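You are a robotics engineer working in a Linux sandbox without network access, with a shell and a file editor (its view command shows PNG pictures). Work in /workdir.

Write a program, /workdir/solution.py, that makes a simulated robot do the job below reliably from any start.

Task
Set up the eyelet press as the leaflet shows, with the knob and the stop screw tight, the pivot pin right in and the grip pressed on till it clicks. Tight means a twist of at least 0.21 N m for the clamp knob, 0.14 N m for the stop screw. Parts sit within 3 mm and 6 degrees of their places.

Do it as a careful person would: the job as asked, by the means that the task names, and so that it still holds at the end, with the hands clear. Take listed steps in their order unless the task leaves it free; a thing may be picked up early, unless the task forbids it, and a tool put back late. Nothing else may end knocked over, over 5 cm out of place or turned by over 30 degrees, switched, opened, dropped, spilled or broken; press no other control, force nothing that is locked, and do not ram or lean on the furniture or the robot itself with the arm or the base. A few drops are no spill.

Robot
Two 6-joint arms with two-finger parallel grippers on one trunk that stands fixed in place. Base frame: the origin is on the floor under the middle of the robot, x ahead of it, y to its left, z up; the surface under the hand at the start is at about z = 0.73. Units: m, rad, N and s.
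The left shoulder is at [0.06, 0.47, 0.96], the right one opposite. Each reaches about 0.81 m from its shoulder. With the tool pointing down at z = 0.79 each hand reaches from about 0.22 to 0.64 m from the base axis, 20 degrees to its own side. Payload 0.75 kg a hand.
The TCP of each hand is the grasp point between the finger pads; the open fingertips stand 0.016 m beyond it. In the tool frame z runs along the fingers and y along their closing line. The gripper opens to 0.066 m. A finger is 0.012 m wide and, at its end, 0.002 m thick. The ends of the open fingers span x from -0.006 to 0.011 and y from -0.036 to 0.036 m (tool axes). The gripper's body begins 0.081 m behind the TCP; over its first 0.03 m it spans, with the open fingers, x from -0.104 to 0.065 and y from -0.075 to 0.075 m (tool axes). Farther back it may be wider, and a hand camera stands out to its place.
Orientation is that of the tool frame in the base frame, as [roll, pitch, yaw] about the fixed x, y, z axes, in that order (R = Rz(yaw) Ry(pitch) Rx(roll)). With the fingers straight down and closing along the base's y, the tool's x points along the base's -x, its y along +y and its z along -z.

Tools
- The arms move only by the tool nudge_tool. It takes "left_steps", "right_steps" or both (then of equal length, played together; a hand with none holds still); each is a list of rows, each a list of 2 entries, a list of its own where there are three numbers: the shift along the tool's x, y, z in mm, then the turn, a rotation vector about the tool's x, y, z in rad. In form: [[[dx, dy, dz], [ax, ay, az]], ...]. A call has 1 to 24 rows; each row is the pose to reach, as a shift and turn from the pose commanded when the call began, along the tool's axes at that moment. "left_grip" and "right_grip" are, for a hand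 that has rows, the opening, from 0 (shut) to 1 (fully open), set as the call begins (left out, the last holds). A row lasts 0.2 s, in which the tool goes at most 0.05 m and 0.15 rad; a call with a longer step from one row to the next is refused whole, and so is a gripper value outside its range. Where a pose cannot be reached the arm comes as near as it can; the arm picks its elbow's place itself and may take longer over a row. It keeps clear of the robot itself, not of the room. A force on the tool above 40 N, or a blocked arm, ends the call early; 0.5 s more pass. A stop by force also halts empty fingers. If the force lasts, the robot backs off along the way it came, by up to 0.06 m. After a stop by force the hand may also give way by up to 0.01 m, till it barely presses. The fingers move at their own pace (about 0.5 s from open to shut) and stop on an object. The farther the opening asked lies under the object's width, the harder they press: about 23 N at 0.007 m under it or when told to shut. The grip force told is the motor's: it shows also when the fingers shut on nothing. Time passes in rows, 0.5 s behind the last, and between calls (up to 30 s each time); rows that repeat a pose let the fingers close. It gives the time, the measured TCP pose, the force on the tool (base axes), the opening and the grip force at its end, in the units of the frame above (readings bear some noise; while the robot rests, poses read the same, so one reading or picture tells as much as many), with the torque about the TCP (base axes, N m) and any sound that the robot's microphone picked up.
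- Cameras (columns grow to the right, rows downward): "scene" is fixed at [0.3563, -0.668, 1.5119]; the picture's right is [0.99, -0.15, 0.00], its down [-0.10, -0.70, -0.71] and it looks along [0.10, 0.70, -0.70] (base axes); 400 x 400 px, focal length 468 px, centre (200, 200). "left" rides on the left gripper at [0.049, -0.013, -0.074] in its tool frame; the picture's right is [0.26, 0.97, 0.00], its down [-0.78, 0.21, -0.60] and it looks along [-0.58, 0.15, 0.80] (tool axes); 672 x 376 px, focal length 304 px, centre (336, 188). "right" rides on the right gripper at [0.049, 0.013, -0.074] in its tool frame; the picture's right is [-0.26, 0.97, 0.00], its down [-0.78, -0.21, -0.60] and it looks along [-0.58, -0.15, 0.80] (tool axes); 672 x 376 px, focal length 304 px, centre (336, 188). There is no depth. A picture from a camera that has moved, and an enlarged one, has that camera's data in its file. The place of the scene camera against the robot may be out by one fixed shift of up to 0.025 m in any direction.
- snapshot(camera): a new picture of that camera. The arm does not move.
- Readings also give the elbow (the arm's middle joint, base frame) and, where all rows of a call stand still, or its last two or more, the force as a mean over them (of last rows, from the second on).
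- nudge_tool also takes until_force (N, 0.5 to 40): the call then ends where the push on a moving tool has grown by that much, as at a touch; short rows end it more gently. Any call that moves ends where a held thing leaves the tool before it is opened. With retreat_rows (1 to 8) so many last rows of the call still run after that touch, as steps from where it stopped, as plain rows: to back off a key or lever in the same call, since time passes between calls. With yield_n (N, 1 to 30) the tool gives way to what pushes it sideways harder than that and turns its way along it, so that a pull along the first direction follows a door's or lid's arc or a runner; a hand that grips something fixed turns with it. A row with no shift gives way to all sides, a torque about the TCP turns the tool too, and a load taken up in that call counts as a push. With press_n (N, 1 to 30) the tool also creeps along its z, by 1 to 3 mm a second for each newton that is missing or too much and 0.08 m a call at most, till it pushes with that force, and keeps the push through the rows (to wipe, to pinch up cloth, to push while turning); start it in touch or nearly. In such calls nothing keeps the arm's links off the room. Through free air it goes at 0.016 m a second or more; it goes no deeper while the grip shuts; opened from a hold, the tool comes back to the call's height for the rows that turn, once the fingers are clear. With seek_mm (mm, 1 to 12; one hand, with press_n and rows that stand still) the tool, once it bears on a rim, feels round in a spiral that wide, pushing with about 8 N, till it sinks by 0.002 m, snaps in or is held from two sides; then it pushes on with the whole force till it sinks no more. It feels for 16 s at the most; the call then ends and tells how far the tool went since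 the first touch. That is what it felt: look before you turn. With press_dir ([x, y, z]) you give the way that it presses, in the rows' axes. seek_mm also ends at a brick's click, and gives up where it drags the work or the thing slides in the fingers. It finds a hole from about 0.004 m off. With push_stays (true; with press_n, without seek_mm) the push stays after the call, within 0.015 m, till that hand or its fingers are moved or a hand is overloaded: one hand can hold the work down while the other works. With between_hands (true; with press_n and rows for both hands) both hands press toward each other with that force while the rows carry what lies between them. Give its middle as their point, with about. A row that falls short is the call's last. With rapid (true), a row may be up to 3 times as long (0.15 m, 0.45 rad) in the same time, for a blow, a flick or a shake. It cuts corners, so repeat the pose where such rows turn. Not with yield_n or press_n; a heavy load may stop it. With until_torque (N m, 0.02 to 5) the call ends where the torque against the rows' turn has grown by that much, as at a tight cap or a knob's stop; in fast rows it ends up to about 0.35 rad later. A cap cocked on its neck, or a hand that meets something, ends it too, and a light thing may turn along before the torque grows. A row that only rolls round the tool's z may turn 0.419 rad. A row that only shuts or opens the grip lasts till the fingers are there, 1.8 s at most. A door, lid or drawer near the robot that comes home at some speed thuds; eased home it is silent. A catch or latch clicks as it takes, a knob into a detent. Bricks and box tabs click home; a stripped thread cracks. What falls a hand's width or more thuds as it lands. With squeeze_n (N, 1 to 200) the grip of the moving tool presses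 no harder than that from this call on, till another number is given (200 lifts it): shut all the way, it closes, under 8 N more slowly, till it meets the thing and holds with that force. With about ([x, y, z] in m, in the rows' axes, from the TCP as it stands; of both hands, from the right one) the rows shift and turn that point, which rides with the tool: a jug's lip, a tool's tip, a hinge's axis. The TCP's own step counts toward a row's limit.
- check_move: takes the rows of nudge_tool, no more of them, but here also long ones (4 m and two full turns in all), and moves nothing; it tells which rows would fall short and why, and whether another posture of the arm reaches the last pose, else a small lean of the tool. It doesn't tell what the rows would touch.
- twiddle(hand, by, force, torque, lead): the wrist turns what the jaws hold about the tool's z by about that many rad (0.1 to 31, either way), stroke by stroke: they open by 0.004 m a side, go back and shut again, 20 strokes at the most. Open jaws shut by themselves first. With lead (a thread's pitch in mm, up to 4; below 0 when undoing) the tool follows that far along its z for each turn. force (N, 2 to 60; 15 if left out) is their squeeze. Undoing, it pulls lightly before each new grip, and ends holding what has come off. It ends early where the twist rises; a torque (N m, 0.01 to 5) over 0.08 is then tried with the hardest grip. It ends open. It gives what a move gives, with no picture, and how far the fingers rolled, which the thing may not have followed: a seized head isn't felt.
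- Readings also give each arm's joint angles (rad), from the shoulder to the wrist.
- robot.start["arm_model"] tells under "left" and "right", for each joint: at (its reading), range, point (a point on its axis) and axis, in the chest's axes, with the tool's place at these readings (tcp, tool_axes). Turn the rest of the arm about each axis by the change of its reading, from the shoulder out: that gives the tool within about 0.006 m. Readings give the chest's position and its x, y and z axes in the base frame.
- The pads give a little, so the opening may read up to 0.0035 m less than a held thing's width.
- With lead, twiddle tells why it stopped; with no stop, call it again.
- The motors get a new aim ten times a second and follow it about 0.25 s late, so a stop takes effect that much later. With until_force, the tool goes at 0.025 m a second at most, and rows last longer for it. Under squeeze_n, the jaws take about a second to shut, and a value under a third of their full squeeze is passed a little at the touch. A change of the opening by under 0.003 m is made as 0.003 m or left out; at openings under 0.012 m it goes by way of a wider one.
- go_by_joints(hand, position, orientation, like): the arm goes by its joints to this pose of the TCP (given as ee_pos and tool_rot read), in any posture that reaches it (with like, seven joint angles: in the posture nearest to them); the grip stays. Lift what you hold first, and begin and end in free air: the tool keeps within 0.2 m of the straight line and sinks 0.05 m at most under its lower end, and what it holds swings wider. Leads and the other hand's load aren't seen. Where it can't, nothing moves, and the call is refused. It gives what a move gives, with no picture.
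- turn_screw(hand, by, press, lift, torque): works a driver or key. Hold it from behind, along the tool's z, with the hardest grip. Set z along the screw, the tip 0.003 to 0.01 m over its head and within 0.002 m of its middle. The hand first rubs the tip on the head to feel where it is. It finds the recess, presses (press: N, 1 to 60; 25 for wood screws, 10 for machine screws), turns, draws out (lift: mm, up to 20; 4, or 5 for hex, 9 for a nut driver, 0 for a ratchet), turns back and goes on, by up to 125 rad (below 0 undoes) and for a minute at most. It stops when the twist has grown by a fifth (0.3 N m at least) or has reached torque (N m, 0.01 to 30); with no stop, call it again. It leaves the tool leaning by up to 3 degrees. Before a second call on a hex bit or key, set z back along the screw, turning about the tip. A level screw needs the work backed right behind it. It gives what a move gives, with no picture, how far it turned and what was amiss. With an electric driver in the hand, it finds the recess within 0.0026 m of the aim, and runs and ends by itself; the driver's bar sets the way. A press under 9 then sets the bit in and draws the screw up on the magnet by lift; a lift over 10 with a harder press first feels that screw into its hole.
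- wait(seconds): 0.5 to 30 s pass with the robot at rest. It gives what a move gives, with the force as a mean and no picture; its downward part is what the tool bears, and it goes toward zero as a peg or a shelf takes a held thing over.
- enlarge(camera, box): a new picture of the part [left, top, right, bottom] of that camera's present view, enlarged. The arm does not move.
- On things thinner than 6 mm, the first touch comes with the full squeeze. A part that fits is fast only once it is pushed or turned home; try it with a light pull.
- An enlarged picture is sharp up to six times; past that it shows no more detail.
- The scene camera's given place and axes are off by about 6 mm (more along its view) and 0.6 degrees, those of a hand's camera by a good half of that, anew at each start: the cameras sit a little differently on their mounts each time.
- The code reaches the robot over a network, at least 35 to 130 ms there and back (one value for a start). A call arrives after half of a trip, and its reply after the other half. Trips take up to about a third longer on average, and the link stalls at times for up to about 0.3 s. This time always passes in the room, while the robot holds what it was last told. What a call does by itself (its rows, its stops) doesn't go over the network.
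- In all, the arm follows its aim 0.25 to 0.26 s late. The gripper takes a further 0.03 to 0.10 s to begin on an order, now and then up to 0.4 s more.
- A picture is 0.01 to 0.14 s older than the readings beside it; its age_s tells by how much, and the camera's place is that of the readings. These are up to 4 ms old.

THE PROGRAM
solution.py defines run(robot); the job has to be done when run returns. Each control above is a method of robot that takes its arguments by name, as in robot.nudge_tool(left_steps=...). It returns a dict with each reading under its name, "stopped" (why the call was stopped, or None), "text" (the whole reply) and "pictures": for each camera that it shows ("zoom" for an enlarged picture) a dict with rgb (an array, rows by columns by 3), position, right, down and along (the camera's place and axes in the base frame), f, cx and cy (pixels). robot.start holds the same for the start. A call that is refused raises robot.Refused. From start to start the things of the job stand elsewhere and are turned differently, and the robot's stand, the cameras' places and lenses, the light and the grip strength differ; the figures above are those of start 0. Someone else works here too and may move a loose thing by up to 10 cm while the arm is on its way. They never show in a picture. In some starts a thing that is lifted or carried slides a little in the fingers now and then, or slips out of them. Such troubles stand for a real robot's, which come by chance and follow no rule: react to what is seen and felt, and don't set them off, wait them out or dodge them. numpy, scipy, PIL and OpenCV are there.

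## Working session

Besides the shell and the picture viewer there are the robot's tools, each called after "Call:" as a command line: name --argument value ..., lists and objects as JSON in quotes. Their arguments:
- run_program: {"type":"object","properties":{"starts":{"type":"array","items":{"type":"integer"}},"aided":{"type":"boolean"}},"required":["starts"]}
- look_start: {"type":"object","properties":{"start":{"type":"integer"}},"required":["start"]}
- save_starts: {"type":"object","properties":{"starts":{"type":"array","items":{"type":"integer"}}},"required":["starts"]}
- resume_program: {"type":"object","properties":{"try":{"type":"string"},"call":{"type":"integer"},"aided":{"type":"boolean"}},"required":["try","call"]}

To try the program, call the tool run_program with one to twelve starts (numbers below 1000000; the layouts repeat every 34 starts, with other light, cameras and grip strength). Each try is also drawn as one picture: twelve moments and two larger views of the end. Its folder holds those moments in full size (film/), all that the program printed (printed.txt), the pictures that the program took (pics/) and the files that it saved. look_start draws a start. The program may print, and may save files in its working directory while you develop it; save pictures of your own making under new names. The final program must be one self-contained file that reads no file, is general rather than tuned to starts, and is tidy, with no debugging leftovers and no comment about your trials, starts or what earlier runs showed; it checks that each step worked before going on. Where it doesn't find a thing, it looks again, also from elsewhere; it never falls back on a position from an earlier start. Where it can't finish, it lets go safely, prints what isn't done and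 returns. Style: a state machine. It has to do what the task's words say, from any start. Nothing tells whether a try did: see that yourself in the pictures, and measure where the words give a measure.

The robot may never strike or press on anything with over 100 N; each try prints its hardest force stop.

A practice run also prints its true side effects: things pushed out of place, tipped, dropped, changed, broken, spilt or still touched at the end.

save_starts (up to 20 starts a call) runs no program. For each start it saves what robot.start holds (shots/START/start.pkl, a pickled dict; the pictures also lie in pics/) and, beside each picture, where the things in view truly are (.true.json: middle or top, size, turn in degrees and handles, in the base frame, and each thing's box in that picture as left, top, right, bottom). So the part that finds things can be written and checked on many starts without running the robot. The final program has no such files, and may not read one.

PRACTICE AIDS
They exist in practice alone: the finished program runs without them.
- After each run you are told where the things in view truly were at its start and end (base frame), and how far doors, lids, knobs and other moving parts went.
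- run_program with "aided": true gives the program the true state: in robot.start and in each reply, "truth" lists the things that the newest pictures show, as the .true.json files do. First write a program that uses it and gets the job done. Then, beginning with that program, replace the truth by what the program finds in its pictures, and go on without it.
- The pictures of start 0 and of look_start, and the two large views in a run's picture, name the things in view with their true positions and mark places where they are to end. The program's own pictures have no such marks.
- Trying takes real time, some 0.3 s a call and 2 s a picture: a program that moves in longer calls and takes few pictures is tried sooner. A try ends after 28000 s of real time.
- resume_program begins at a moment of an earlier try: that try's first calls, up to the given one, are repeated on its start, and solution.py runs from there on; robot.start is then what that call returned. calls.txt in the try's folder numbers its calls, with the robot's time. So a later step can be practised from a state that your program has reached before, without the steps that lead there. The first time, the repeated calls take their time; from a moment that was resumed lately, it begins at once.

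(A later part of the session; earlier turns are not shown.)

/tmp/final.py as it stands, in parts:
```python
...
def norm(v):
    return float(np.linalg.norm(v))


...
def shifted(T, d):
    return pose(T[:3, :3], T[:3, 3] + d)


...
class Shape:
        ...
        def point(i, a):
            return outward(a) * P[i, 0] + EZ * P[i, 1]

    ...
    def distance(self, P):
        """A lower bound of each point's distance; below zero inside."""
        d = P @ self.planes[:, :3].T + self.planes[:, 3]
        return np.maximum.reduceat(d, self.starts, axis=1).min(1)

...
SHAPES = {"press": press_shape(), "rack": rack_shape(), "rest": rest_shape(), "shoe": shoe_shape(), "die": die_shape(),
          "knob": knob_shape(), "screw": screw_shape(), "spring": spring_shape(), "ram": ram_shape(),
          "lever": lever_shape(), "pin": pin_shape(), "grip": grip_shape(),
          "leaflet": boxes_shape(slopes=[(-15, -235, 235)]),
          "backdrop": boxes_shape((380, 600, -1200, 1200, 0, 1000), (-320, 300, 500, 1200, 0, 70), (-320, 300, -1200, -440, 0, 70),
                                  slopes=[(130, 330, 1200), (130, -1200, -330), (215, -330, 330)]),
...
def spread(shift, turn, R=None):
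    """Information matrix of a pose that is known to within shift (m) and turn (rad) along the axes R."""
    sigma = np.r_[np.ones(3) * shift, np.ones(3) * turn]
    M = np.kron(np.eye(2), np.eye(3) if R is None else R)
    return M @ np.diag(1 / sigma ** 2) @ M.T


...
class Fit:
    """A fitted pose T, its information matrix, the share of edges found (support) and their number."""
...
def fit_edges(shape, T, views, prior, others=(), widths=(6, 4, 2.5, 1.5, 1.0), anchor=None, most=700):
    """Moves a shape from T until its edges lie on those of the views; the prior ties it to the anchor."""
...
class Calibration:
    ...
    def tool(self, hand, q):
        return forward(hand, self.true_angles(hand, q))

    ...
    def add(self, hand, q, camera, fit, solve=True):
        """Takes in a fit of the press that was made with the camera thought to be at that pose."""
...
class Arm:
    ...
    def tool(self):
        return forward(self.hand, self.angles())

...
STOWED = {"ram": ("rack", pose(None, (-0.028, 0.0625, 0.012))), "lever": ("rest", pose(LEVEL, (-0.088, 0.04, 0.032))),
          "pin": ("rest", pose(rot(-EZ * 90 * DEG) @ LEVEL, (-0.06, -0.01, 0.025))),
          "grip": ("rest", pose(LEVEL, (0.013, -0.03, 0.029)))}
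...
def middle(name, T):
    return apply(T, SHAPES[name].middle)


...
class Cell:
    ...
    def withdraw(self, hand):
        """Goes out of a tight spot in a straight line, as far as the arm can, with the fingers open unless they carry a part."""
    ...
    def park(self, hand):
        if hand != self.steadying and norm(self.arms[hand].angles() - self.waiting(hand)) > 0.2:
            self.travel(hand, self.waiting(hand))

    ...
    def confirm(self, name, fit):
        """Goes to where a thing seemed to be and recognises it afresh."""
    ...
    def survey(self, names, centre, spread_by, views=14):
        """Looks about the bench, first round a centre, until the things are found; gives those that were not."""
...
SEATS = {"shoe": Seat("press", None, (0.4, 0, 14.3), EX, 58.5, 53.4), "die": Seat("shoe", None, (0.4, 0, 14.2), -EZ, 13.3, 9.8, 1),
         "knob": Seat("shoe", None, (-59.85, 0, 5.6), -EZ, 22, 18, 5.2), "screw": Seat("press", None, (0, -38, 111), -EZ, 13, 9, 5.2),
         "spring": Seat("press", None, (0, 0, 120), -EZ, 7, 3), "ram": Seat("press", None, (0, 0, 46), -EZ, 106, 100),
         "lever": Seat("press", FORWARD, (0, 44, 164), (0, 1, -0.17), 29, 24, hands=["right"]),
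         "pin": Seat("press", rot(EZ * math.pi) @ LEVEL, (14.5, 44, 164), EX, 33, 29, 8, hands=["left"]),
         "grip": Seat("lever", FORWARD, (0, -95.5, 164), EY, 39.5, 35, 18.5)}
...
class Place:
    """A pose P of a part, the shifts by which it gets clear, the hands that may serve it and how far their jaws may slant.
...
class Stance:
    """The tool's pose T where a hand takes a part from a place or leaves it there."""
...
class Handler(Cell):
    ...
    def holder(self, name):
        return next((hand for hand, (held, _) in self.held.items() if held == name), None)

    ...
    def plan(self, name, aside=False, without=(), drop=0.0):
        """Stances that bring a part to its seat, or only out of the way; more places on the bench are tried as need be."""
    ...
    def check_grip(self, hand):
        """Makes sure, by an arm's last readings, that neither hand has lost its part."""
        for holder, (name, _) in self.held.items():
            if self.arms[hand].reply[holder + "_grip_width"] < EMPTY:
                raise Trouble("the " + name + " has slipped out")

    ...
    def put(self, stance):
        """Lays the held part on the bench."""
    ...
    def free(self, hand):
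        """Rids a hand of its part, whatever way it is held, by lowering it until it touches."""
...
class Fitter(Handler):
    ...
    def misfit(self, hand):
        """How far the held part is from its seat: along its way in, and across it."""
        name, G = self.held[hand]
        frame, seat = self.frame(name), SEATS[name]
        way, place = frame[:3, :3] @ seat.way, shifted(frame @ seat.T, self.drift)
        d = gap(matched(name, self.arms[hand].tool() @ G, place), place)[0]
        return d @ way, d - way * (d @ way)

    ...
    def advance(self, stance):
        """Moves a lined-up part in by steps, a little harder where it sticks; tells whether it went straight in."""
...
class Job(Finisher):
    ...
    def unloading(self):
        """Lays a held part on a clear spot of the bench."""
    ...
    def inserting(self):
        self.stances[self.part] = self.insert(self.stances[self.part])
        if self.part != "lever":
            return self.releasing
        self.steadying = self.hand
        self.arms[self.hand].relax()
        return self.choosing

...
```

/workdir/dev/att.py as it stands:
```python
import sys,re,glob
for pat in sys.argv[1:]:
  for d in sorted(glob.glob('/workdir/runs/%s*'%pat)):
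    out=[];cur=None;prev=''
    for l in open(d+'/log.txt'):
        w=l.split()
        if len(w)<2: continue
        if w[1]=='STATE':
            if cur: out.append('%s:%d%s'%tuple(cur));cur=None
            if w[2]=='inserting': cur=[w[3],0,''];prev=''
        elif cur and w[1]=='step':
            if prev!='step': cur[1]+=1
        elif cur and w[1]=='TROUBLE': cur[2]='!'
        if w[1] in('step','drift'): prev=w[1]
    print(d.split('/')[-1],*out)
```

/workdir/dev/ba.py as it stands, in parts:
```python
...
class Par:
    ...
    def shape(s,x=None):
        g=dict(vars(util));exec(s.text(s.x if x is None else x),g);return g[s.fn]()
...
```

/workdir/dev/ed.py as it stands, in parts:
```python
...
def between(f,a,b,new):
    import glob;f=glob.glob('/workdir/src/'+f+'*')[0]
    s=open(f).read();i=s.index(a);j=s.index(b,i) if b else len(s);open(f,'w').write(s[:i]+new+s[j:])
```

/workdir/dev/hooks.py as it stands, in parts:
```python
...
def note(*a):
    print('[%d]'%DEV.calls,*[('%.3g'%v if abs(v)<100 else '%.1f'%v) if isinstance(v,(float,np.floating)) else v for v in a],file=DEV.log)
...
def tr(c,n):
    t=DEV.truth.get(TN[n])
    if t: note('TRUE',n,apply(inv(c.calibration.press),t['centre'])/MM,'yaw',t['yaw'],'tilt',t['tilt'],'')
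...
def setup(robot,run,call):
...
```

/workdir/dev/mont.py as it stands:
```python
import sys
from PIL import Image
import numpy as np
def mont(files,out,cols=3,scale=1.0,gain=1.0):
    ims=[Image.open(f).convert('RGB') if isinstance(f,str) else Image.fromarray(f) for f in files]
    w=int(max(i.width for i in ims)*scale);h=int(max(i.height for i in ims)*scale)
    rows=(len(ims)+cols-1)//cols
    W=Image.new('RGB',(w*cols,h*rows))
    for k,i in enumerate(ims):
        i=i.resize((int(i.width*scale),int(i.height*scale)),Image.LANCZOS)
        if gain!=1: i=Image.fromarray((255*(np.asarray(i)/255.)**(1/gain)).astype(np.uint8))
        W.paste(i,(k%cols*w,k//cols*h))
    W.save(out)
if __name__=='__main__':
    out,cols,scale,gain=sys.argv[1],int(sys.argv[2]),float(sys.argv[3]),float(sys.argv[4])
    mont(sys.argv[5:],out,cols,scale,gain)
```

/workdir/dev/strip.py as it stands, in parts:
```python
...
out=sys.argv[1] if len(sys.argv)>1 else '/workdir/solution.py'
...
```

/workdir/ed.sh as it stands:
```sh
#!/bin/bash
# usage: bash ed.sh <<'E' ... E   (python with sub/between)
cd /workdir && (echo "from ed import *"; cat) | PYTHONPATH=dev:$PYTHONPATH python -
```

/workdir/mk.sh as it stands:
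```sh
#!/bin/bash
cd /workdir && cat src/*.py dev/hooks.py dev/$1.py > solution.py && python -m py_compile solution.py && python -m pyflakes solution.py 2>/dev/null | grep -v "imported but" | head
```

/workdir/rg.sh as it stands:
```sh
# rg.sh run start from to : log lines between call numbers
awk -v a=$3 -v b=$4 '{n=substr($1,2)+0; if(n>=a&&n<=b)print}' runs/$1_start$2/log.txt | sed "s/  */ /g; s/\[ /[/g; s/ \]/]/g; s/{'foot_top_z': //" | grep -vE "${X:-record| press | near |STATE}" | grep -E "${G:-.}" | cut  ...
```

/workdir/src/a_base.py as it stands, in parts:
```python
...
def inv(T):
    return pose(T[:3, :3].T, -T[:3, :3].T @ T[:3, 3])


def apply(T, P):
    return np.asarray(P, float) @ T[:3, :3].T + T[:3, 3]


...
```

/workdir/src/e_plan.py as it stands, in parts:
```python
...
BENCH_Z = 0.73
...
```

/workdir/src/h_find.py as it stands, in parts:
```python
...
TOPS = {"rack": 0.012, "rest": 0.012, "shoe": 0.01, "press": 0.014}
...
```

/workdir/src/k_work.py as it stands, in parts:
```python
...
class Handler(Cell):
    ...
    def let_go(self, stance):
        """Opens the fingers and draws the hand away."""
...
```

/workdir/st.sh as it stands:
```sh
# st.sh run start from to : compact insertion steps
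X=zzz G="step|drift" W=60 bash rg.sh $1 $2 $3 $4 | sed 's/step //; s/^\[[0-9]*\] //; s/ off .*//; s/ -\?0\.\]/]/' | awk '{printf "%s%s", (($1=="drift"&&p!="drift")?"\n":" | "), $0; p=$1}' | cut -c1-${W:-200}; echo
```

```bash
cd /workdir && bash ed.sh <<'E'
sub('j_','else (-0.015, -0.0003)','else (-0.05, -0.0003)')
sub('e_','    return 8 * excess @ excess + 0.3','    return 8 * excess @ excess + 220 * max(0.65 + 3 * slack - q[2], 0) ** 2 + 0.3')
sub('h_','& (np.abs(P[..., 1]) < 0.5)','& (P[..., 1] > -0.37) & (P[..., 1] < 0.5)')
sub('i_','''        if clash or share <''','''        if name in ("ram", "lever"):
            along = [shifted(fit.T, fit.T[:3, 2] * SHAPES[name].radius * d) for d in (-0.4, 0.4)]
            clash |= max(fit_edges(SHAPES[name], T, [view], spread(0.0003, 0.003), others, (1.3,)).support for T in along) > 0.9 * fit.support
        if clash or share <''')
sub('i_','''"""The merit of a fit: less where things do not usually lie, none if it has the wrong colour or is inside another thing."""''','''"""The merit of a fit, less where things do not usually lie.

        It has none if it is of the wrong colour, is inside another thing, or would do as well farther along some straight edges.
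        """''')
sub('k_','''        self.taken_from[name] = self.things.pop(name)
        del self.way_out[hand]
        return T
''','''        self.pickups[name] = Stance(hand, stance.hold, T, Place(self.things.pop(name), stance.place.exits))
        self.pickups[name].opening, self.pickups[name].back = stance.opening, stance.back
        del self.way_out[hand]
        return T
''')
sub('k_','self.brush, self.taken_from =','self.brush, self.pickups =')
sub('k_','''        self.taken_from.setdefault(name, self.things[name])
''','')
sub('n_','''        if name in self.taken_from:
            self.confirm(name, Fit(self.taken_from[name]))
''','''        places = [self.pickups[name].place.P] if name in self.pickups else []
        places = places or [self.things[board] @ T for part, (board, T) in STOWED.items() if part == name and board in self.things]
        for T in places:
            self.confirm(name, Fit(T))
''')
between('n_','    def unloading(','    def inserting(','''    def unloading(self):
        """Lays a held part on a clear spot of the bench, or else puts it back where it was; the ram would roll if it were dropped."""
        self.steadying, self.moving = None, max(self.unwanted)
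        hand = self.holder(self.moving)
        self.withdraw(hand)
        for drop in (0,) if self.moving == "ram" else (0, 0.003, 0.008):
            if chain := self.plan(self.moving, aside=True, drop=drop):
                break
        self.put(chain[0] if chain else self.pickups[self.moving])
        return self.choosing

''')
sub('n_','''                along, across = self.misfit(hand)
                self.things[name] = self.arms[hand].tool() @ self.held.pop(hand)[1]
                if name == self.part != "lever" and along < SEATS[name].entry + 0.02 and norm(across) < 0.015:''','''                self.things[name] = self.arms[hand].tool() @ self.held.pop(hand)[1]
                if name == self.at_seat != "lever":''')
sub('n_','''        self.unwanted.add(self.moving)
''','''        self.unwanted.add(self.moving)
        self.at_seat = self.at_seat if self.holder(self.at_seat) else None
''')
sub('n_','''        self.put(chain[0] if chain else self.pickups[self.moving])
''','''        self.check_grip(hand)
        self.at_seat = None
        self.put(chain[0] if chain else self.pickups[self.moving])
''')
sub('l_','self.drift, self.drift_doubt = np.zeros(3), np.eye(3)\n','self.drift, self.drift_doubt, self.at_seat = np.zeros(3), np.eye(3), None\n')
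sub('l_','''        self.way_out[hand] = (stance.T, stance.place.exits[0], stance.opening)
''','''        self.way_out[hand], self.at_seat = (stance.T, stance.place.exits[0], stance.opening), name
''')
sub('l_','''            if self.advance(stance) and (after := finish(stance)):
                return after
''','''            if self.advance(stance) and (after := finish(stance)):
                return after
            if name == "ram" and self.misfit(hand)[0] < GUIDED:
                return stance
''')
sub('l_','''# The lever goes in nose down, clear of the ram.
''','''# From so far above its seat the ram slides down by itself, whereas it would jam if it were drawn out.
GUIDED = 0.065
# The lever goes in nose down, clear of the ram.
''')
sub('n_','''            try:
                self.free(hand)
                self.park(hand)
''','''            try:
                if hand in self.held:
                    self.unwanted = {self.held[hand][0]}
                    self.unloading()
                self.park(hand)
''')
between('k_','\n    def free(self',None,'')
E
python dev/strip.py /tmp/final.py; G="PLAN|MOVED|TROUBLE|record die|try die|seated" X=zzz W=110 bash rg.sh 043 13 444 470 | head -20
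```

```text
unused top: []
unused methods: []
unused attrs: ['matches']
unused in run {'trouble'}
2783 lines; long: [1630]
[444] seated shoe 0.855 252 [-0.77 0.72 0.25] [-0.31 0.04 0.] 0.903
[444] seated die 0.416 476 [-0.94 -0.72 5.84] [1.66 -2.66 0.01] 0.846
[444] TROUBLE the die is not in its seat 
[446] try die 0.182 337 1 False False False [365.67 17.11 741.19] 0.177
[450] try die 0.601 112 0.537 False False True [639.58 108.06 741.15] 0.453
[451] try die 0.626 94 0.804 False False True [640.87 106.17 739.98] -0.888
[452] try die 0.474 365 0.75 False False True [607.99 123.02 740.43] -0.727
[453] try die 0.504 372 0.999 False False True [646.46 181.76 741.07] 0.0544
[454] try die 0.405 240 0.973 False False True [652.55 316.56 741.35] 0.206
[457] try die 0.471 324 0.66 False False True [650.75 85.52 740.8] -0.315
[459] try die 0.524 376 0.782 False True True [652.89 111.18 749.17] 8.45
[462] try die 0.471 309 0.628 False False True [690.84 161.6 740.55] -0.224
[463] try die 0.528 328 0.326 False True True [642.79 2.54 749.11] 7.14
[464] try die 0.452 350 0.646 False False True [637.13 148.88 741.73] -0.352
[465] try die 0.455 323 0.94 False False True [720.47 -43.53 741.73] -0.894
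[466] try die 0.491 362 0.258 False False True [640.65 -40.27 739.72] -1.3
[469] try die 0.558 378 0.728 False False True [655.87 116.19 741.81] 1.12
[470] try die 0.551 375 0.777 False False True [656.13 116.16 741.26] 0.563
```

```bash
cd /workdir && bash ed.sh <<'E'
sub('n_','''        self.at_seat = self.at_seat if self.holder(self.at_seat) else None
''','')
sub('n_','''        self.check_grip(hand)
        self.at_seat = None
''','''        self.check_grip(hand)
''')
sub('k_','self.last_seen[name] = middle(name, self.things.pop(name))','self.last_seen[name] = self.things.pop(name)')
between('n_','        centre = self.last_seen.get(','        for sought in names','''        if name in self.last_seen:
            places = [self.last_seen[name]] + [stance.place.P for part, stance in self.pickups.items() if part == name]
            places += [self.things[board] @ T for part, (board, T) in STOWED.items() if part == name and board in self.things]
            if not any(self.confirm(name, Fit(T)) for T in places[:2]):
                self.survey(names, middle(name, places[0]), 0.07 * (1 + self.searches[name]))
        else:
            centre = apply(self.calibration.press, (-0.05, -0.25 if name == "rest" else 0.24, 0))
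            self.survey(names, centre, 0.17 * (1 + self.searches[name]))
''')
sub('n_','''        self.let_go(stance)
        return self.checking
''','''        self.let_go(stance)
        self.checked -= {"die"} if self.part == "knob" else set()
        return self.choosing
''')
sub('i_','''            clash |= max(fit_edges(SHAPES[name], T, [view], spread(0.0003, 0.003), others, (1.3,)).support for T in along) > 0.9 * fit.support
''','''            rivals = [fit_edges(SHAPES[name], T, [view], spread(0.0003, 0.003), others, (1.3,)) for T in along]
            clash |= max(rival.support for rival in rivals) > 0.9 * fit.support
''')
sub('h_','''    return BENCH_Z + max([0] + [tops[shape] for shape, T in others
                                if shape in tops and shape.distance(apply(inv(T), [[*point[:2], BENCH_Z + 0.005]]))[0] < 0.001])''','''    return BENCH_Z + max([0] + [tops[shape] + TOPS["press"] * (T[2, 3] > BENCH_Z + 0.009) for shape, T in others
                                if shape in tops and shape.distance(apply(inv(T), [[*point[:2], T[2, 3] + 0.005]]))[0] < 0.001])''')
sub('n_','''                note("TROUBLE"''','''                print("Trouble while fitting the", self.part + ":", str(trouble)[:60])
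                note("TROUBLE"''')
E
cat > dev/t14.py <<'E'

def run(robot):
    c=setup(robot,'043_start13',444);P=c.calibration.press
    for a in c.arms.values(): a.command=None
    c.things.pop('die',None);c.placed.discard('die');c.last_seen={'die':P@SEATS['die'].T};c.pickups={};c.troubles.clear();c.searches.clear();c.at_seat=None
    state=c.choosing
    for i in range(25):
        note('STATE',state.__name__,c.part)
        try: state=state()
        except Exception as e: note('TROUBLE',e,'' if isinstance(e,Trouble) else traceback.format_exc());state=c.recovering
        if 'die' in c.checked: break
    tr(c,'die')
E
./mk.sh t14
```

```text
(no output)
```

Call:
resume_program --try "043_start13" --call 444 --aided true

```text
start 13: the program ran to its end; ended at 1408 s after 63 calls; force stops 0; side effects: none; picture: runs/046_start13/film.png
truly, at the start (base frame, m): die shoe middle [0.375, 0.177, 0.735], turned 56.0 degrees; eyelet die middle [0.334, 0.284, 0.742], turned -132.0 degrees; return spring middle [0.296, 0.148, 0.743], turned -63.0 degrees; press ram middle [0.486, 0.452, 0.797], turned -93.0 degrees; press lever middle [0.474, -0.103, 0.762], turned 150.0 degrees; pivot pin middle [0.396, -0.053, 0.755], turned -85.0 degrees; clamp knob middle [0.476, 0.268, 0.744], turned 6.0 degrees; stop screw middle [0.442, 0.31, 0.741], turned 103.0 degrees; lever grip middle [0.409, -0.158, 0.759], turned -85.0 degrees; lever rest middle [0.435, -0.11, 0.742], turned -85.0 degrees; tooling rack middle [0.423, 0.428, 0.752], turned -93.0 degrees; eyelet press leaflet middle [0.68, 0.094, 0.863], turned -90.0 degrees
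truly, at the end (base frame, m): die shoe middle [0.459, 0.111, 0.749], turned -83.0 degrees; eyelet die middle [0.492, 0.115, 0.756], turned -143.0 degrees; press ram middle [0.486, 0.452, 0.797], turned -93.0 degrees; clamp knob middle [0.432, 0.108, 0.755], turned -159.0 degrees; stop screw middle [0.442, 0.31, 0.741], turned 103.0 degrees; eyelet press leaflet middle [0.68, 0.094, 0.863], turned -90.0 degrees; lever rest middle [0.435, -0.11, 0.742], turned -85.0 degrees; tooling rack middle [0.423, 0.428, 0.752], turned -93.0 degrees; board cover middle [0.507, -0.467, 0.743], turned 6.0 degrees
```

```bash
cd /workdir && N=$(ls -d runs/* | tail -1 | cut -c6-8); G="PLAN|MOVED|TROUBLE|record die|try die|seated|TRUE" X=zzz W=120 bash rg.sh $N 13 0 2000 | head -30
```

```text
[447] try die 0.765 328 0.954 False True False [492.68 111.44 761.89] 19.3
[447] record die 0.765 [492.68 111.44 761.89] [-0.32 -0. 0.95] 0
[447] PLAN die l c3.9+1.7 t59 | l c0.5+1.7 t22 | l c0.3+2.0 t7 | l c12.4+2.0 t55
[450] record die 0.77 [492.39 111.81 762.16] [-0.32 -0.01 0.95] 0
[452] record die 0.758 [492.64 111.75 762.22] [-0.31 -0.01 0.95] 0
[457] PLAN die l c0.5+0.0 t22 | l c0.3+2.0 t7 | l c12.4+2.0 t55
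[466] MOVED die by [-5.4 6.54 -1.] tilt 62 60 since 465
[468] try die 0.654 329 0.977 False False False [342.96 57.39 740.45] -0.251
[468] record die 0.654 [342.95 57.37 740.67] [-0.73 -0.48 0.49] 0.251
[468] PLAN die l c0.4+2.0 t6 | l c12.4+2.0 t55
[470] record die 0.663 [342.61 57.83 740.65] [-0.72 -0.48 0.49] 0.348
[472] record die 0.645 [342.94 57.6 740.68] [-0.73 -0.48 0.49] 0.121
[478] PLAN die l c12.7+0.0 t55
[507] seated shoe 0.83 381 [0.04 0.33 -0.08] [-0.32 0.11 0.] 0.774
[507] seated die 0.778 386 [0.03 -0.12 0.71] [0.35 0.01 -0.] 0.871
[507] TRUE die [-3.01 4.01 26.06] yaw -143.0 tilt 0 
```

```bash
cd /workdir && python dev/att.py 043; grep -A16 "no way there" runs/043_start2/log.txt | grep -E "line|Refused" | cut -c1-120 | sed 's/File.*line//' | tr '\n' ' '; echo; bash rg.sh 043 2 778 790 | cut -c1-110; bash st.sh 043 16 600 706
```

```text
043_start13 shoe:1 die:0! die:0! die:2 knob:1
043_start15 shoe:1 die:1 knob:1 screw:1 spring:1 ram:1 lever:1 pin:1 grip:1
043_start16 shoe:1 die:1 knob:1 screw:1 spring:1 ram:1 lever:1 pin:1 grip:10! grip:10
043_start2 shoe:2 die:1 knob:1 screw:2 spring:1 ram:1 lever:1! lever:2 pin:1 grip:1
043_start5 shoe:2 die:10! die:2 knob:1 screw:2 spring:1 ram:1 lever:2 pin:1 grip:1
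043_start6 shoe:1 die:0! die:10! die:2 knob:1 screw:1 spring:1 ram:1 lever:1 pin:1 grip:1
043_start7 shoe:1 die:4 knob:1 screw:1 spring:1 ram:1!
043_start8 shoe:1 die:2 die:5 knob:1 screw:3 spring:2
   2596, in run    2709, in inserting    1084, in relax    1078, in jump    2827, in f Refused: it found no way there; nothing moved 
[778] gauge 0.876 219 [-1.14 -0.35 -0.16] [0.76 0.76 0.75 0.76 0.74 0.74 0.71 0.88 0.87 0.7 0.68 0.59 0.58 0.5
[778] drift [-0.19 0.08 -0.78] off [0.29 -0.02 -0.11]
[779] step 19.5 0 20.6 [-0.17 -0.07 -0.4]
[780] step 12.3 0 13.7 [-0.4 0.01 0.08]
[781] step 5.17 0 6.91 [-0.18 0.11 0.63]
[782] step -2 0 -0.0599 [-0.32 0.05 0.31]
[783] cradle 1 2.6 -1.24
[784] cradle -0.241 -0.775
[785] TROUBLE it found no way there; nothing moved Traceback (most recent call last):

drift [4.13 -2.17 -2.] | 30.5 0 32.4 [-0.22 0.01 0.31] | 23.5 0 31.7 [5. -0.09 -0.09] | 23.5 4 31.4 [5.68 -0.1 -0.18]
drift [2.05 -1.5 -0.56] | drift [3.51 -0.25 0.71] | 30.5 0 33.6 [1.29 -0.04 -1.1] | 30.5 4 33.3 [1.53 -0.04 -0.96] | 23.5 0 32.8 [3.39 -0.1 -3.23] | 23.5 4 32.6 [3.53 -0.11 -3.28]
drift [3.97 -0.25 0.41] | drift [5.4 1.32 1.35] | 30.5 0 34 [1.97 -0.05 -0.91] | 30.5 4 33.7 [1.95 -0.05 -0.84]
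drift [5.4 1.32 1.35] | drift [5.79 1.09 1.92] | 30.5 0 34.4 [2.42 -0.04 -0.04] | 30.5 4 34.2 [2.96 -0.06 -0.26]
drift [5.79 1.09 1.92] | drift [5.8 1.02 2.02] | 30.5 0 34.3 [1.02 -0.02 -0.3] | 30.5 4 34.1 [1.15 -0.02 -0.31]
drift [5.78 1.03 1.87] | drift [5.85 1.2 1.96] | 30.5 0 34.7 [0.48 -0.02 -0.7] | 30.5 4 34.3 [0.72 -0.02 -0.66]
drift [6.1 1.35 1.84] | drift [5.99 1.1 1.92] | 30.5 0 34.7 [-0.7 0. -0.65] | 30.5 4 34.3 [-0.36 -0.01 -0.85]
drift [5.68 1.19 1.96] | drift [5.72 0.58 2.27] | 30.5 0 34.4 [0.15 -0.02 -1.05] | 30.5 4 34.1 [0.64 -0.03 -1.12]
drift [6.28 0.33 2.14] | drift [6.03 -0.17 2.24] | 30.5 0 34.5 [2.31 -0.05 -0.5] | 30.5 4 34.4 [2.39 -0.05 -0.49]
drift [5.82 0.31 2.46] | drift [5.59 -0.23 2.6] | 30.5 0 34.7 [1.94 -0.05 -0.8] | 30.5 4 34.5 [2. -0.05 -0.87]
```

```bash
cd /workdir && n=$(grep -n "STATE inserting grip" runs/043_start16/log.txt | head -1 | cut -d: -f1); sed -n "$((n-18)),$((n+26))p" runs/043_start16/log.txt | grep -v "STATE\|record" | sed 's/  */ /g; s/\[ /[/g' | cut -c1-120; bash st.sh 043 16 707 830 | cut -c1-130
```

```text
[603] seated lever 0.811 754 [0.22 -0.13 0.26] [-0.79 -0.08 -1.02] 0.924
[603] TRUE lever [1.95 -38.75 163.57] yaw 95 tilt 91 
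[606] press right 0.729 498 [-0.01 -0.38 -0.07]
[606] seated pin 0.733 346 [-0.37 0.32 0.09] [0.01 -0.06 0.26] 0.357
[606] TRUE pin [-9.1 43.75 163.6 ] yaw -84 tilt 90 
[606] PLAN grip r c0.6+0.1 t0 | r c0.1+0.1 t15
[611] at part [1.03 0.93 0.03]
[612] gripped grip 19.8 33.2
[614] inspect grip 0.661 317 [0.55 0.54 -4.75] [0.03 9.57 1.02] 19.8
[614] PLAN grip r c0.1+0.0 t17
[616] press right 0.813 38 [1.24 2.83 -1.11]
[617] inspect grip 0.66 315 [-0.04 0.02 0.71] [-0.05 -1.23 -0.38] 19.8
[619] inspect grip 0.695 241 [-0.05 0.01 -0.48] [0.04 0.83 0.3 ] 19.8
[619] near right lever 0.735 202 [4.37 -2.56 -2.05] [0.33 1.42 0.73]
[619] near right grip 0.65 239 [0.02 0. -0.01] [0.17 0.51 0.35]
[619] drift [4.13 -2.17 -2. ] off [-4.19 -0. 2.69]
[623] step 30.5 0 32.4 [-0.22 0.01 0.31]
[624] MOVED lever by [1.99 -0.19 0. ] tilt 91 91 since 623
[624] step 23.5 0 31.7 [5. -0.09 -0.09]
[625] step 23.5 4 31.4 [5.68 -0.1 -0.18]
[627] inspect grip 0.7 241 [-0.21 -0.06 0.08] [-0.05 -0.77 -0.35] 19.8
[627] near right lever 0.401 154 [1.16 0.07 -0.24] [0.27 1.67 0.93]
[627] near right grip 0.656 241 [0.03 0.08 -0.05] [0.18 0.5 0.35]
[627] drift [2.05 -1.5 -0.56] off [7.72 -0. 0.11]
[631] press left 0.806 398 [0.18 0.21 -0.22]
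[631] near left lever 0.667 221 [0.61 -0.53 3.1 ] [1.34 0.22 1.19]
[631] near left grip 0.637 299 [-1.62 -1.29 -0.19] [1.28 0.39 1.09]
[631] drift [3.51 -0.25 0.71] off [6.25 -0. -1.16]
[635] step 30.5 0 33.6 [1.29 -0.04 -1.1 ]
[636] step 30.5 4 33.3 [1.53 -0.04 -0.96]
[637] step 23.5 0 32.8 [3.39 -0.1 -3.23]
[638] step 23.5 4 32.6 [3.53 -0.11 -3.28]
[640] inspect grip 0.66 237 [-0.86 -0.15 -0.28] [0.05 -1.42 0.27] 19
[640] near right lever 0.374 200 [0.93 0.39 -0.04] [0.25 1.97 0.96]
[640] near right grip 0.6 238 [0.04 -0.01 -0.02] [0.19 0.51 0.37]
[640] drift [3.97 -0.25 0.41] off [3.63 -0. -1.27]

drift [-0. -0.] | drift [0.52 0.04 -0.33] | 30.5 0 35.3 [2.59 0.02 -1.81] | 30.5 4 35.1 [2.66 0.03 -1.79]
drift [0.52 0.04 -0.33] | drift [0.9 -0.05 -0.43] | 30.5 0 35.3 [1.22 0.02 -0.45] | 30.5 4 35.2 [1.55 0.03 -0.57]
drift [0.9 -0.05 -0.43] | drift [1.17 0.38 -0.95] | 30.5 0 35.3 [0.71 -0.01 -1.09] | 30.5 4 35.1 [0.95 -0. -1.26]
drift [1.17 0.38 -0.95] | drift [1.25 -0.26 -0.74] | 30.5 0 35.1 [2. 0.03 -0.82] | 30.5 4 35 [1.85 0.03 -0.88]
drift [1.25 -0.26 -0.74] | drift [1.46 -0.19 -0.82] | 30.5 0 35.4 [0.5 -0.01 -0.93] | 30.5 4 35.1 [0.77 -0. -0.94]
drift [1.46 -0.07 -0.57] | drift [1.32 -0.7 -0.43] | 30.5 0 35.1 [0.7 -0.01 -1.31] | 30.5 4 35 [0.77 -0.01 -1.27]
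drift [-0.42 0.08 1.06] | drift [-0.13 0.99 0.34] | 30.5 0 35.9 [1.71 0. -1.77] | 30.5 4 35.8 [1.73 0. -1.83]
drift [-0.89 0.51 -0.96] | drift [-0.39 0.35 -0.15] | 30.5 0 36 [0.9 0.01 -0.69] | 30.5 4 35.8 [1.23 0.01 -0.73]
drift [-0.62 0.4 0.58] | drift [-0.39 0.43 0.51] | 30.5 0 36.5 [0.03 -0.03 -1.44] | 30.5 4 36.2 [0.11 -0.03 -1.47]
drift [3.33 -1.83 -2.09] | drift [3.21 -1.52 -2.51] | 30.5 0 33.5 [-0.66 -0.03 -0.54] | 30.5 4 33.2 [-0.56 -0.03 -0.51] | 23.5 0 2
```

```bash
cd /workdir && rm -f pics/m*.png; ls runs/043_start16/dbg | grep -E "^0(619|631|75|76|82)" | tr '\n' ' '; python dev/mont.py pics/m1.png 2 0.9 1 $(ls runs/043_start16/dbg/* | grep -E "/0(619|631).*near_lever") $(ls runs/043_start16/dbg/* | grep -E "/07[6-7].*near_lever" | head -2)
```

```text
0619_120_held_grip.jpg 0619_121_near_lever.jpg 0619_122_near_grip.jpg 0631_126_near_lever.jpg 0631_127_near_grip.jpg 0754_186_held_grip.jpg 0754_187_near_lever.jpg 0754_188_near_grip.jpg 0756_189_near_lever.jpg 0756_190_near_grip.jpg 0762_191_held_grip.jpg 0762_192_near_lever.jpg 0762_193_near_grip.jpg 0764_194_near_lever.jpg 0764_195_near_grip.jpg 0828_226_seated_lever.jpg 0828_227_seated_grip.jpg 
```

View /workdir/pics/m1.png

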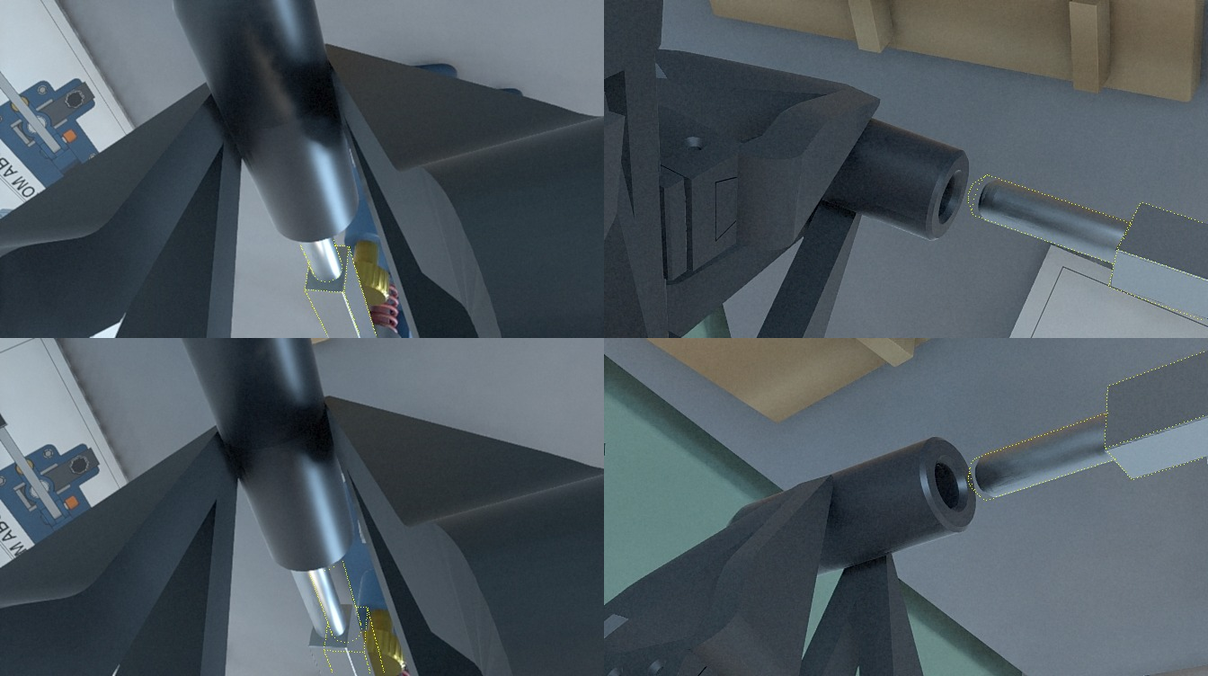

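```bash
cd /workdir && sed -n '/^def lever_shape/,/^def /p' src/c_models.py | head -16; G="PLAN|inspect" W=90 bash rg.sh 043 5 150 265 | head -7; bash st.sh 043 5 160 265 | sed 's/drift //g' | cut -c1-130; G="PLAN|inspect" W=90 bash rg.sh 043 6 205 319 | head -7;  bash st.sh 043 6 200 319 | sed 's/drift //g'| cut -c1-130
```

```text
def lever_shape():
    """Origin in the eye; z runs to the tang, y along the eye, x up."""
    s = Shape(0.8)
    h, w, shoulder, tang, end = V(7.64), V(6.05), V(138.18), V(4.72), V(174.63)
    s.prism([(shoulder, -h), (shoulder, h)] + arc(0, 0, h, 90, 270, 12), -w, w, ALONG_Y)
    profile = [(tang, shoulder), (tang, V(172.45)), (V(2.11), end)]
    s.lathe([(tang + 1, shoulder)] + profile + [(0, end)], n=24)
    s.rod(profile)
    eye = V(4.68)
    for side in (1, -1):
        s.hole(eye, w, pose(rot(EX * side * 90 * DEG)))
    return s.done()


def shoe_shape():
[167] PLAN die r c3.5+2.1 t60 | r c10.5+2.1 t60
[177] inspect die 0.728 297 [1.62 0.17 0.67] [-0.19 1.7 0.32] 20.7
[177] PLAN die r c6.1+0.0 t62
[182] inspect die 0.752 262 [-0.07 -0.12 0.41] [0.1 0.12 -0.19] 20.7
[184] inspect die 0.78 261 [-0.04 -0.01 0.15] [0.07 0.34 -0.13] 20.7
[191] inspect die 0.811 259 [-0.23 -0.05 -0.24] [0.09 0.54 -0.18] 20.7
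[202] inspect die 0.803 254 [0.01 0.04 -0.47] [0. 1.35 -0.] 20.7

[-0.43 0.61 0.95] | 5.3 0 9.86 [0.41 -0.34] | 5.3 4 9.5 [0.97 -0.41]
[-0.33 0.51 0.92] | [0.15 1.5 0.57] | 5.3 0 10.4 [0.32 -0.09] | 5.3 4 10.2 [2.25 0. -0.01]
[0.42 1.06 0.8] | [-0.41 1.54 0.75] | 5.3 0 10.5 [0.31 -0.21] | 5.3 4 9.96 [1.02 -0.24]
[0.1 0.88 0.97] | [-0.38 1. 0.99] | 5.3 0 9.95 [1.19 -0.61] | 5.3 4 9.98 [2.01 -0.62 -0.01]
[-0.04 0.51 1.03] | [-0.44 0.81 0.99] | 5.3 0 10.5 [1.62 0.5] | 5.3 4 9.7 [2.24 0.06 -0.01]
[-0.18 0.34 0.82] | [-0.58 0.77 0.72] | 5.3 0 10.1 [0.87 -0.47] | 5.3 4 9.8 [1.69 -0.41]
[-0.22 0.41 0.97] | [-0.45 0.78 0.86] | 5.3 0 10.6 [1.09 0.2] | 5.3 4 10 [2.18 0.38]
[-0.1 0.37 0.66] | [-0.61 0.7 0.62] | 5.3 0 10.3 [0.53 -0.07] | 5.3 4 10.1 [1.18 -0.03]
[-0.07 0.65 0.97] | [-0.42 0.94 0.92] | 5.3 0 10.6 [1.32 -0.91] | 5.3 4 10.4 [1.96 -1.3 -0.01]
[-0.19 0.29 1.02] | [-0.73 0.55 0.99] | 5.3 0 10.1 [2.08 -0.62 -0.01] | 5.3 4 10 [2.44 -0.7 -0.01]

[214] inspect die 0.862 301 [-4.02 0.05 3.36] [-1.46 -8.43 -1.52] 20.5
[220] PLAN die l c0.6+1.5 t5 | l c0.4+1.5 t7 | r c0.4+2.0 t7 | r c4.8+2.0 t55
[233] inspect die 0.841 300 [0.21 0.2 1.45] [-0.15 3.01 -0.18] 20.5
[233] PLAN die l c0.3+0.0 t10 | r c0.4+2.0 t7 | r c4.8+2.0 t55
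[235] inspect die 0.87 297 [0.33 0.01 1.19] [-0.05 3.57 -0.05] 20.5
[241] PLAN die r c0.4+2.0 t5 | r c4.8+2.0 t55
[254] inspect die 0.698 279 [0.03 -0.04 -0.18] [-0.01 0.41 0.01] 20.5

[0.46 -0.41 -0.22] | 5.3 0 10 [0.09 0.79] | 5.3 4 9.73 [0.72 0.84]
[0.59 -0.01 -0.31] | 5.3 0 10.3 [0.87 0.4] | 5.3 4 10.2 [1.37 0.61]
[0.61 -0.18 -0.15] | 5.3 0 9.32 [-1.06 0.73] | 5.3 4 9.04 [-0.65 0.69]
[0.6 0.2 -0.44] | 5.3 0 10.5 [0.4 1.66] | 5.3 4 10.5 [0.8 1.85]
[0.59 0.26 -0.18] | 5.3 0 10.6 [1.8 0.2] | 5.3 4 10.5 [2.22 0.28]
[0.37 0.31 -0.28] | 5.3 0 10.9 [0.67 2.11] | 5.3 4 10.8 [1.37 2.93 0.01]
[0.69 0.2 -0.46] | 5.3 0 10.4 [1.2 1.62] | 5.3 4 10.4 [1.71 1.75]
[1.05 0.15 -0.27] | 5.3 0 10.4 [0.21 1.55] | 5.3 4 10.3 [0.64 1.9]
[1.16 0.37 -0.31] | 5.3 0 10.8 [1.34 1.83] | 5.3 4 10.8 [1.66 1.93]
[1.07 0.58 -0.35] | 5.3 0 10.3 [1. 2.03] | 5.3 4 10.3 [1.27 2.25 0.01]
```

```bash
cd /workdir && cat dev/bias.py | head -30; python dev/bias.py die 038 039 043 046 | cut -c1-200
```

```text
import sys,re,glob,numpy as np
np.set_printoptions(precision=2,suppress=True,linewidth=170,sign=' ',floatmode='fixed')
part=sys.argv[1];rim={'lever':24,'pin':29,'die':9.8,'screw':9,'knob':18,'ram':100,'grip':36.5,'shoe':53.4}[part]
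def vecs(l): return [np.array(v.split(),float) for v in re.findall(r'\[([^\]]*)\]',l)[1:]]
for pat in sys.argv[2:]:
  for d in sorted(glob.glob('/workdir/runs/%s*'%pat)):
    on=False;att=[];prev=''
    for l in open(d+'/log.txt'):
        w=l.split()
        if len(w)<2: continue
        if w[1]=='STATE': on=w[2]=='inserting' and w[3]==part;near=[];prev=''
        elif on and w[1]=='near':
            if prev=='step': near=[]
            near.append(vecs(l));prev='near'
        elif on and w[1]=='drift': drift=vecs(l)[0]
        elif on and w[1]=='step':
            if prev!='step': att.append(dict(n=w[0],near=near,d0=drift.copy(),pos=[],first=vecs(l)[0]))
            prev='step';off=vecs(l)[0];dist,along=float(w[2]),float(w[4])
            if along<rim-2.2: att[-1]['pos'].append(drift+off)
            if along<dist+2.8: drift=drift+.3*off
    fails=0
    for a in att:
        if not a['pos']: fails+=1;continue
        n=a['near'];print(d[-11:].lstrip('/'),a['n'],'f%d'%fails,'own',n[0][0]-n[1][0],'oth',n[2][0]-n[3][0] if len(n)>3 else '','drift',a['d0'],'err',np.mean(a['pos'],0)-a['d0']);fails=0
038_start0 [287] f11 own [-0.60 -0.34  0.03] oth  drift [-0.50 -0.33  0.04] err [-0.76 -0.39  0.00]
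038_start1 [204] f2 own [-0.65 -0.19  0.29] oth  drift [-0.20 -0.13  0.23] err [-0.11 -0.21  0.00]
038_start10 [167] f0 own [-0.75 -0.29  0.68] oth  drift [-0.38 -0.12  0.56] err [-0.36  0.54  0.00]
038_start2 [193] f0 own [-1.01 -0.61  1.18] oth  drift [-0.47 -0.62  1.01] err [-1.00 -0.06  0.00]
038_start3 [171] f0 own [-1.51  0.04  0.92] oth  drift [-0.77  0.33  0.67] err [-0.14 -0.40  0.00]
038_start4 [281] f0 own [-0.85 -0.10  0.22] oth  drift [-0.50  0.02  0.11] err [-1.91  0.39  0.00]
039_start12 [188] f2 own [ 0.97 -1.06 -0.14] oth  drift [ 0.34 -0.66 -0.15] err [-0.75 -0.27  0.00]
039_start14 [194] f0 own [-0.03  0.98  1.69] oth [-0.80  2.31 -1.21] drift [-0.25  0.68 -0.65] err [ 0.28 -0.25  0.00]
039_start15 [160] f0 own [-0.53 -0.01  0.33] oth  drift [-0.35  0.11  0.25] err [-0.50 -0.19  0.00]
039_start16 [697] f47 own [-1.95 -0.82  0.73] oth [-1.62  0.01  0.40] drift [-2.16 -1.11  0.81] err [-0.24 -0.14  0.00]
039_start18 [164] f3 own [ 0.68  0.23 -0.27] oth  drift [ 0.67  0.24 -0.20] err [-1.61  0.59  0.00]
039_start19 [155] f0 own [-0.38 -0.22  0.86] oth  drift [-0.40 -0.17  0.82] err [ 1.02 -0.71  0.00]
039_start5 [174] f0 own [-1.56 -0.82  0.94] oth  drift [-0.67 -0.48  0.66] err [-1.19 -0.20  0.00]
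039_start5 [474] f0 own [-0.46 -0.13  0.49] oth  drift [-0.19 -0.14  0.38] err [-0.44 -0.69  0.00]
039_start7 [168] f2 own [ 1.28 -0.19 -0.10] oth  drift [ 0.71 -0.19 -0.00] err [-0.93  0.06  0.00]
043_start13 [284] f1 own [-0.06  0.30  0.37] oth  drift [-0.11  0.03  0.47] err [-0.11  0.22  0.00]
043_start15 [134] f0 own [-1.06 -0.94  1.01] oth  drift [-0.25 -0.38  0.79] err [-0.49 -0.32  0.00]
043_start16 [156] f0 own [-0.59 -0.18  0.60] oth  drift [-0.32 -0.01  0.51] err [ 0.19  0.02  0.00]
043_start2 [226] f0 own [-0.16 -0.34  0.80] oth  drift [-0.05 -0.34  0.76] err [-1.49 -0.36  0.00]
043_start5 [314] f11 own [-0.75 -0.96  0.66] oth [ 0.02  1.10 -0.07] drift [ 0.68  0.56 -0.10] err [-0.16 -0.81  0.00]
043_start6 [359] f11 own [ 0.58  0.34 -0.07] oth [-1.93  0.96  0.42] drift [-1.09  0.18  0.14] err [-0.57 -0.25  0.00]
043_start7 [158] f3 own [ 0.99  0.01  0.26] oth  drift [ 0.51 -0.09  0.34] err [-0.92  0.07  0.00]
043_start8 [170] f1 own [-1.59 -0.18  0.73] oth  drift [-0.96 -0.06  0.65] err [-0.41  0.06  0.00]
043_start8 [316] f4 own [ 0.74 -0.19 -0.36] oth [-0.59  0.08 -0.10] drift [-0.31 -0.22 -0.20] err [-0.14 -0.30  0.00]
046_start13 [497] f0 own [ 0.01  0.01 -0.00] oth [-0.29 -0.71  0.46] drift [ 0.02 -0.04  0.25] err [-0.22 -0.26  0.00]
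```

```bash
cd /workdir && for d in runs/03[89]_start* runs/043_start*; do echo -n "${d:5} "; grep -B1 "STATE inserting die" $d/log.txt | grep PLAN | awk '{printf "%s%s ", $4, $6}'; python dev/att.py ${d:5:3} | grep "${d:5} " | grep -o "die:[0-9!]*" | tr '\n' ' '; echo; done | grep die | sed 's/die://g' | paste - -; rm -f pics/m*.png; python dev/mont.py pics/m1.png 2 1 1 $(ls runs/043_start7/dbg/*near_shoe* | sed -n 2p) $(ls runs/043_start7/dbg/*near_die* | head -1) $(ls runs/043_start6/dbg/*near_shoe* | sed -n 3p) $(ls runs/043_start5/dbg/*near_shoe* | sed -n 4p)
```

```text
038_start0 rt62 rt55 10! 2 	038_start1 lt56 3 
038_start10 lt56 1 	038_start2 rt56 1 
038_start3 lt56 1 	038_start4 lt56 1 
039_start12 rt56 3 	039_start14 lt60 lt55 0! 1 
039_start15 lt55 1 	039_start16 lt56 lt60 lt58 lt61 lt55 lt60 rt50 rt55 rt50 lt55 lt61 10! 10! 10! 10! 10! 10! 0! 10! 0! 10! 10! 
039_start18 rt58 4 	039_start19 rt61 1 
039_start5 rt56 rt50 rt51 1 0! 1 	039_start7 rt58 3 
043_start13 lt58 lt50 lt55 0! 0! 2 	043_start15 lt60 1 
043_start16 lt56 1 	043_start2 rt61 1 
043_start5 rt62 rt61 10! 2 	043_start6 rt50 rt56 rt60 0! 10! 2 
043_start7 rt55 4 	043_start8 lt55 rt50 2 5 
```

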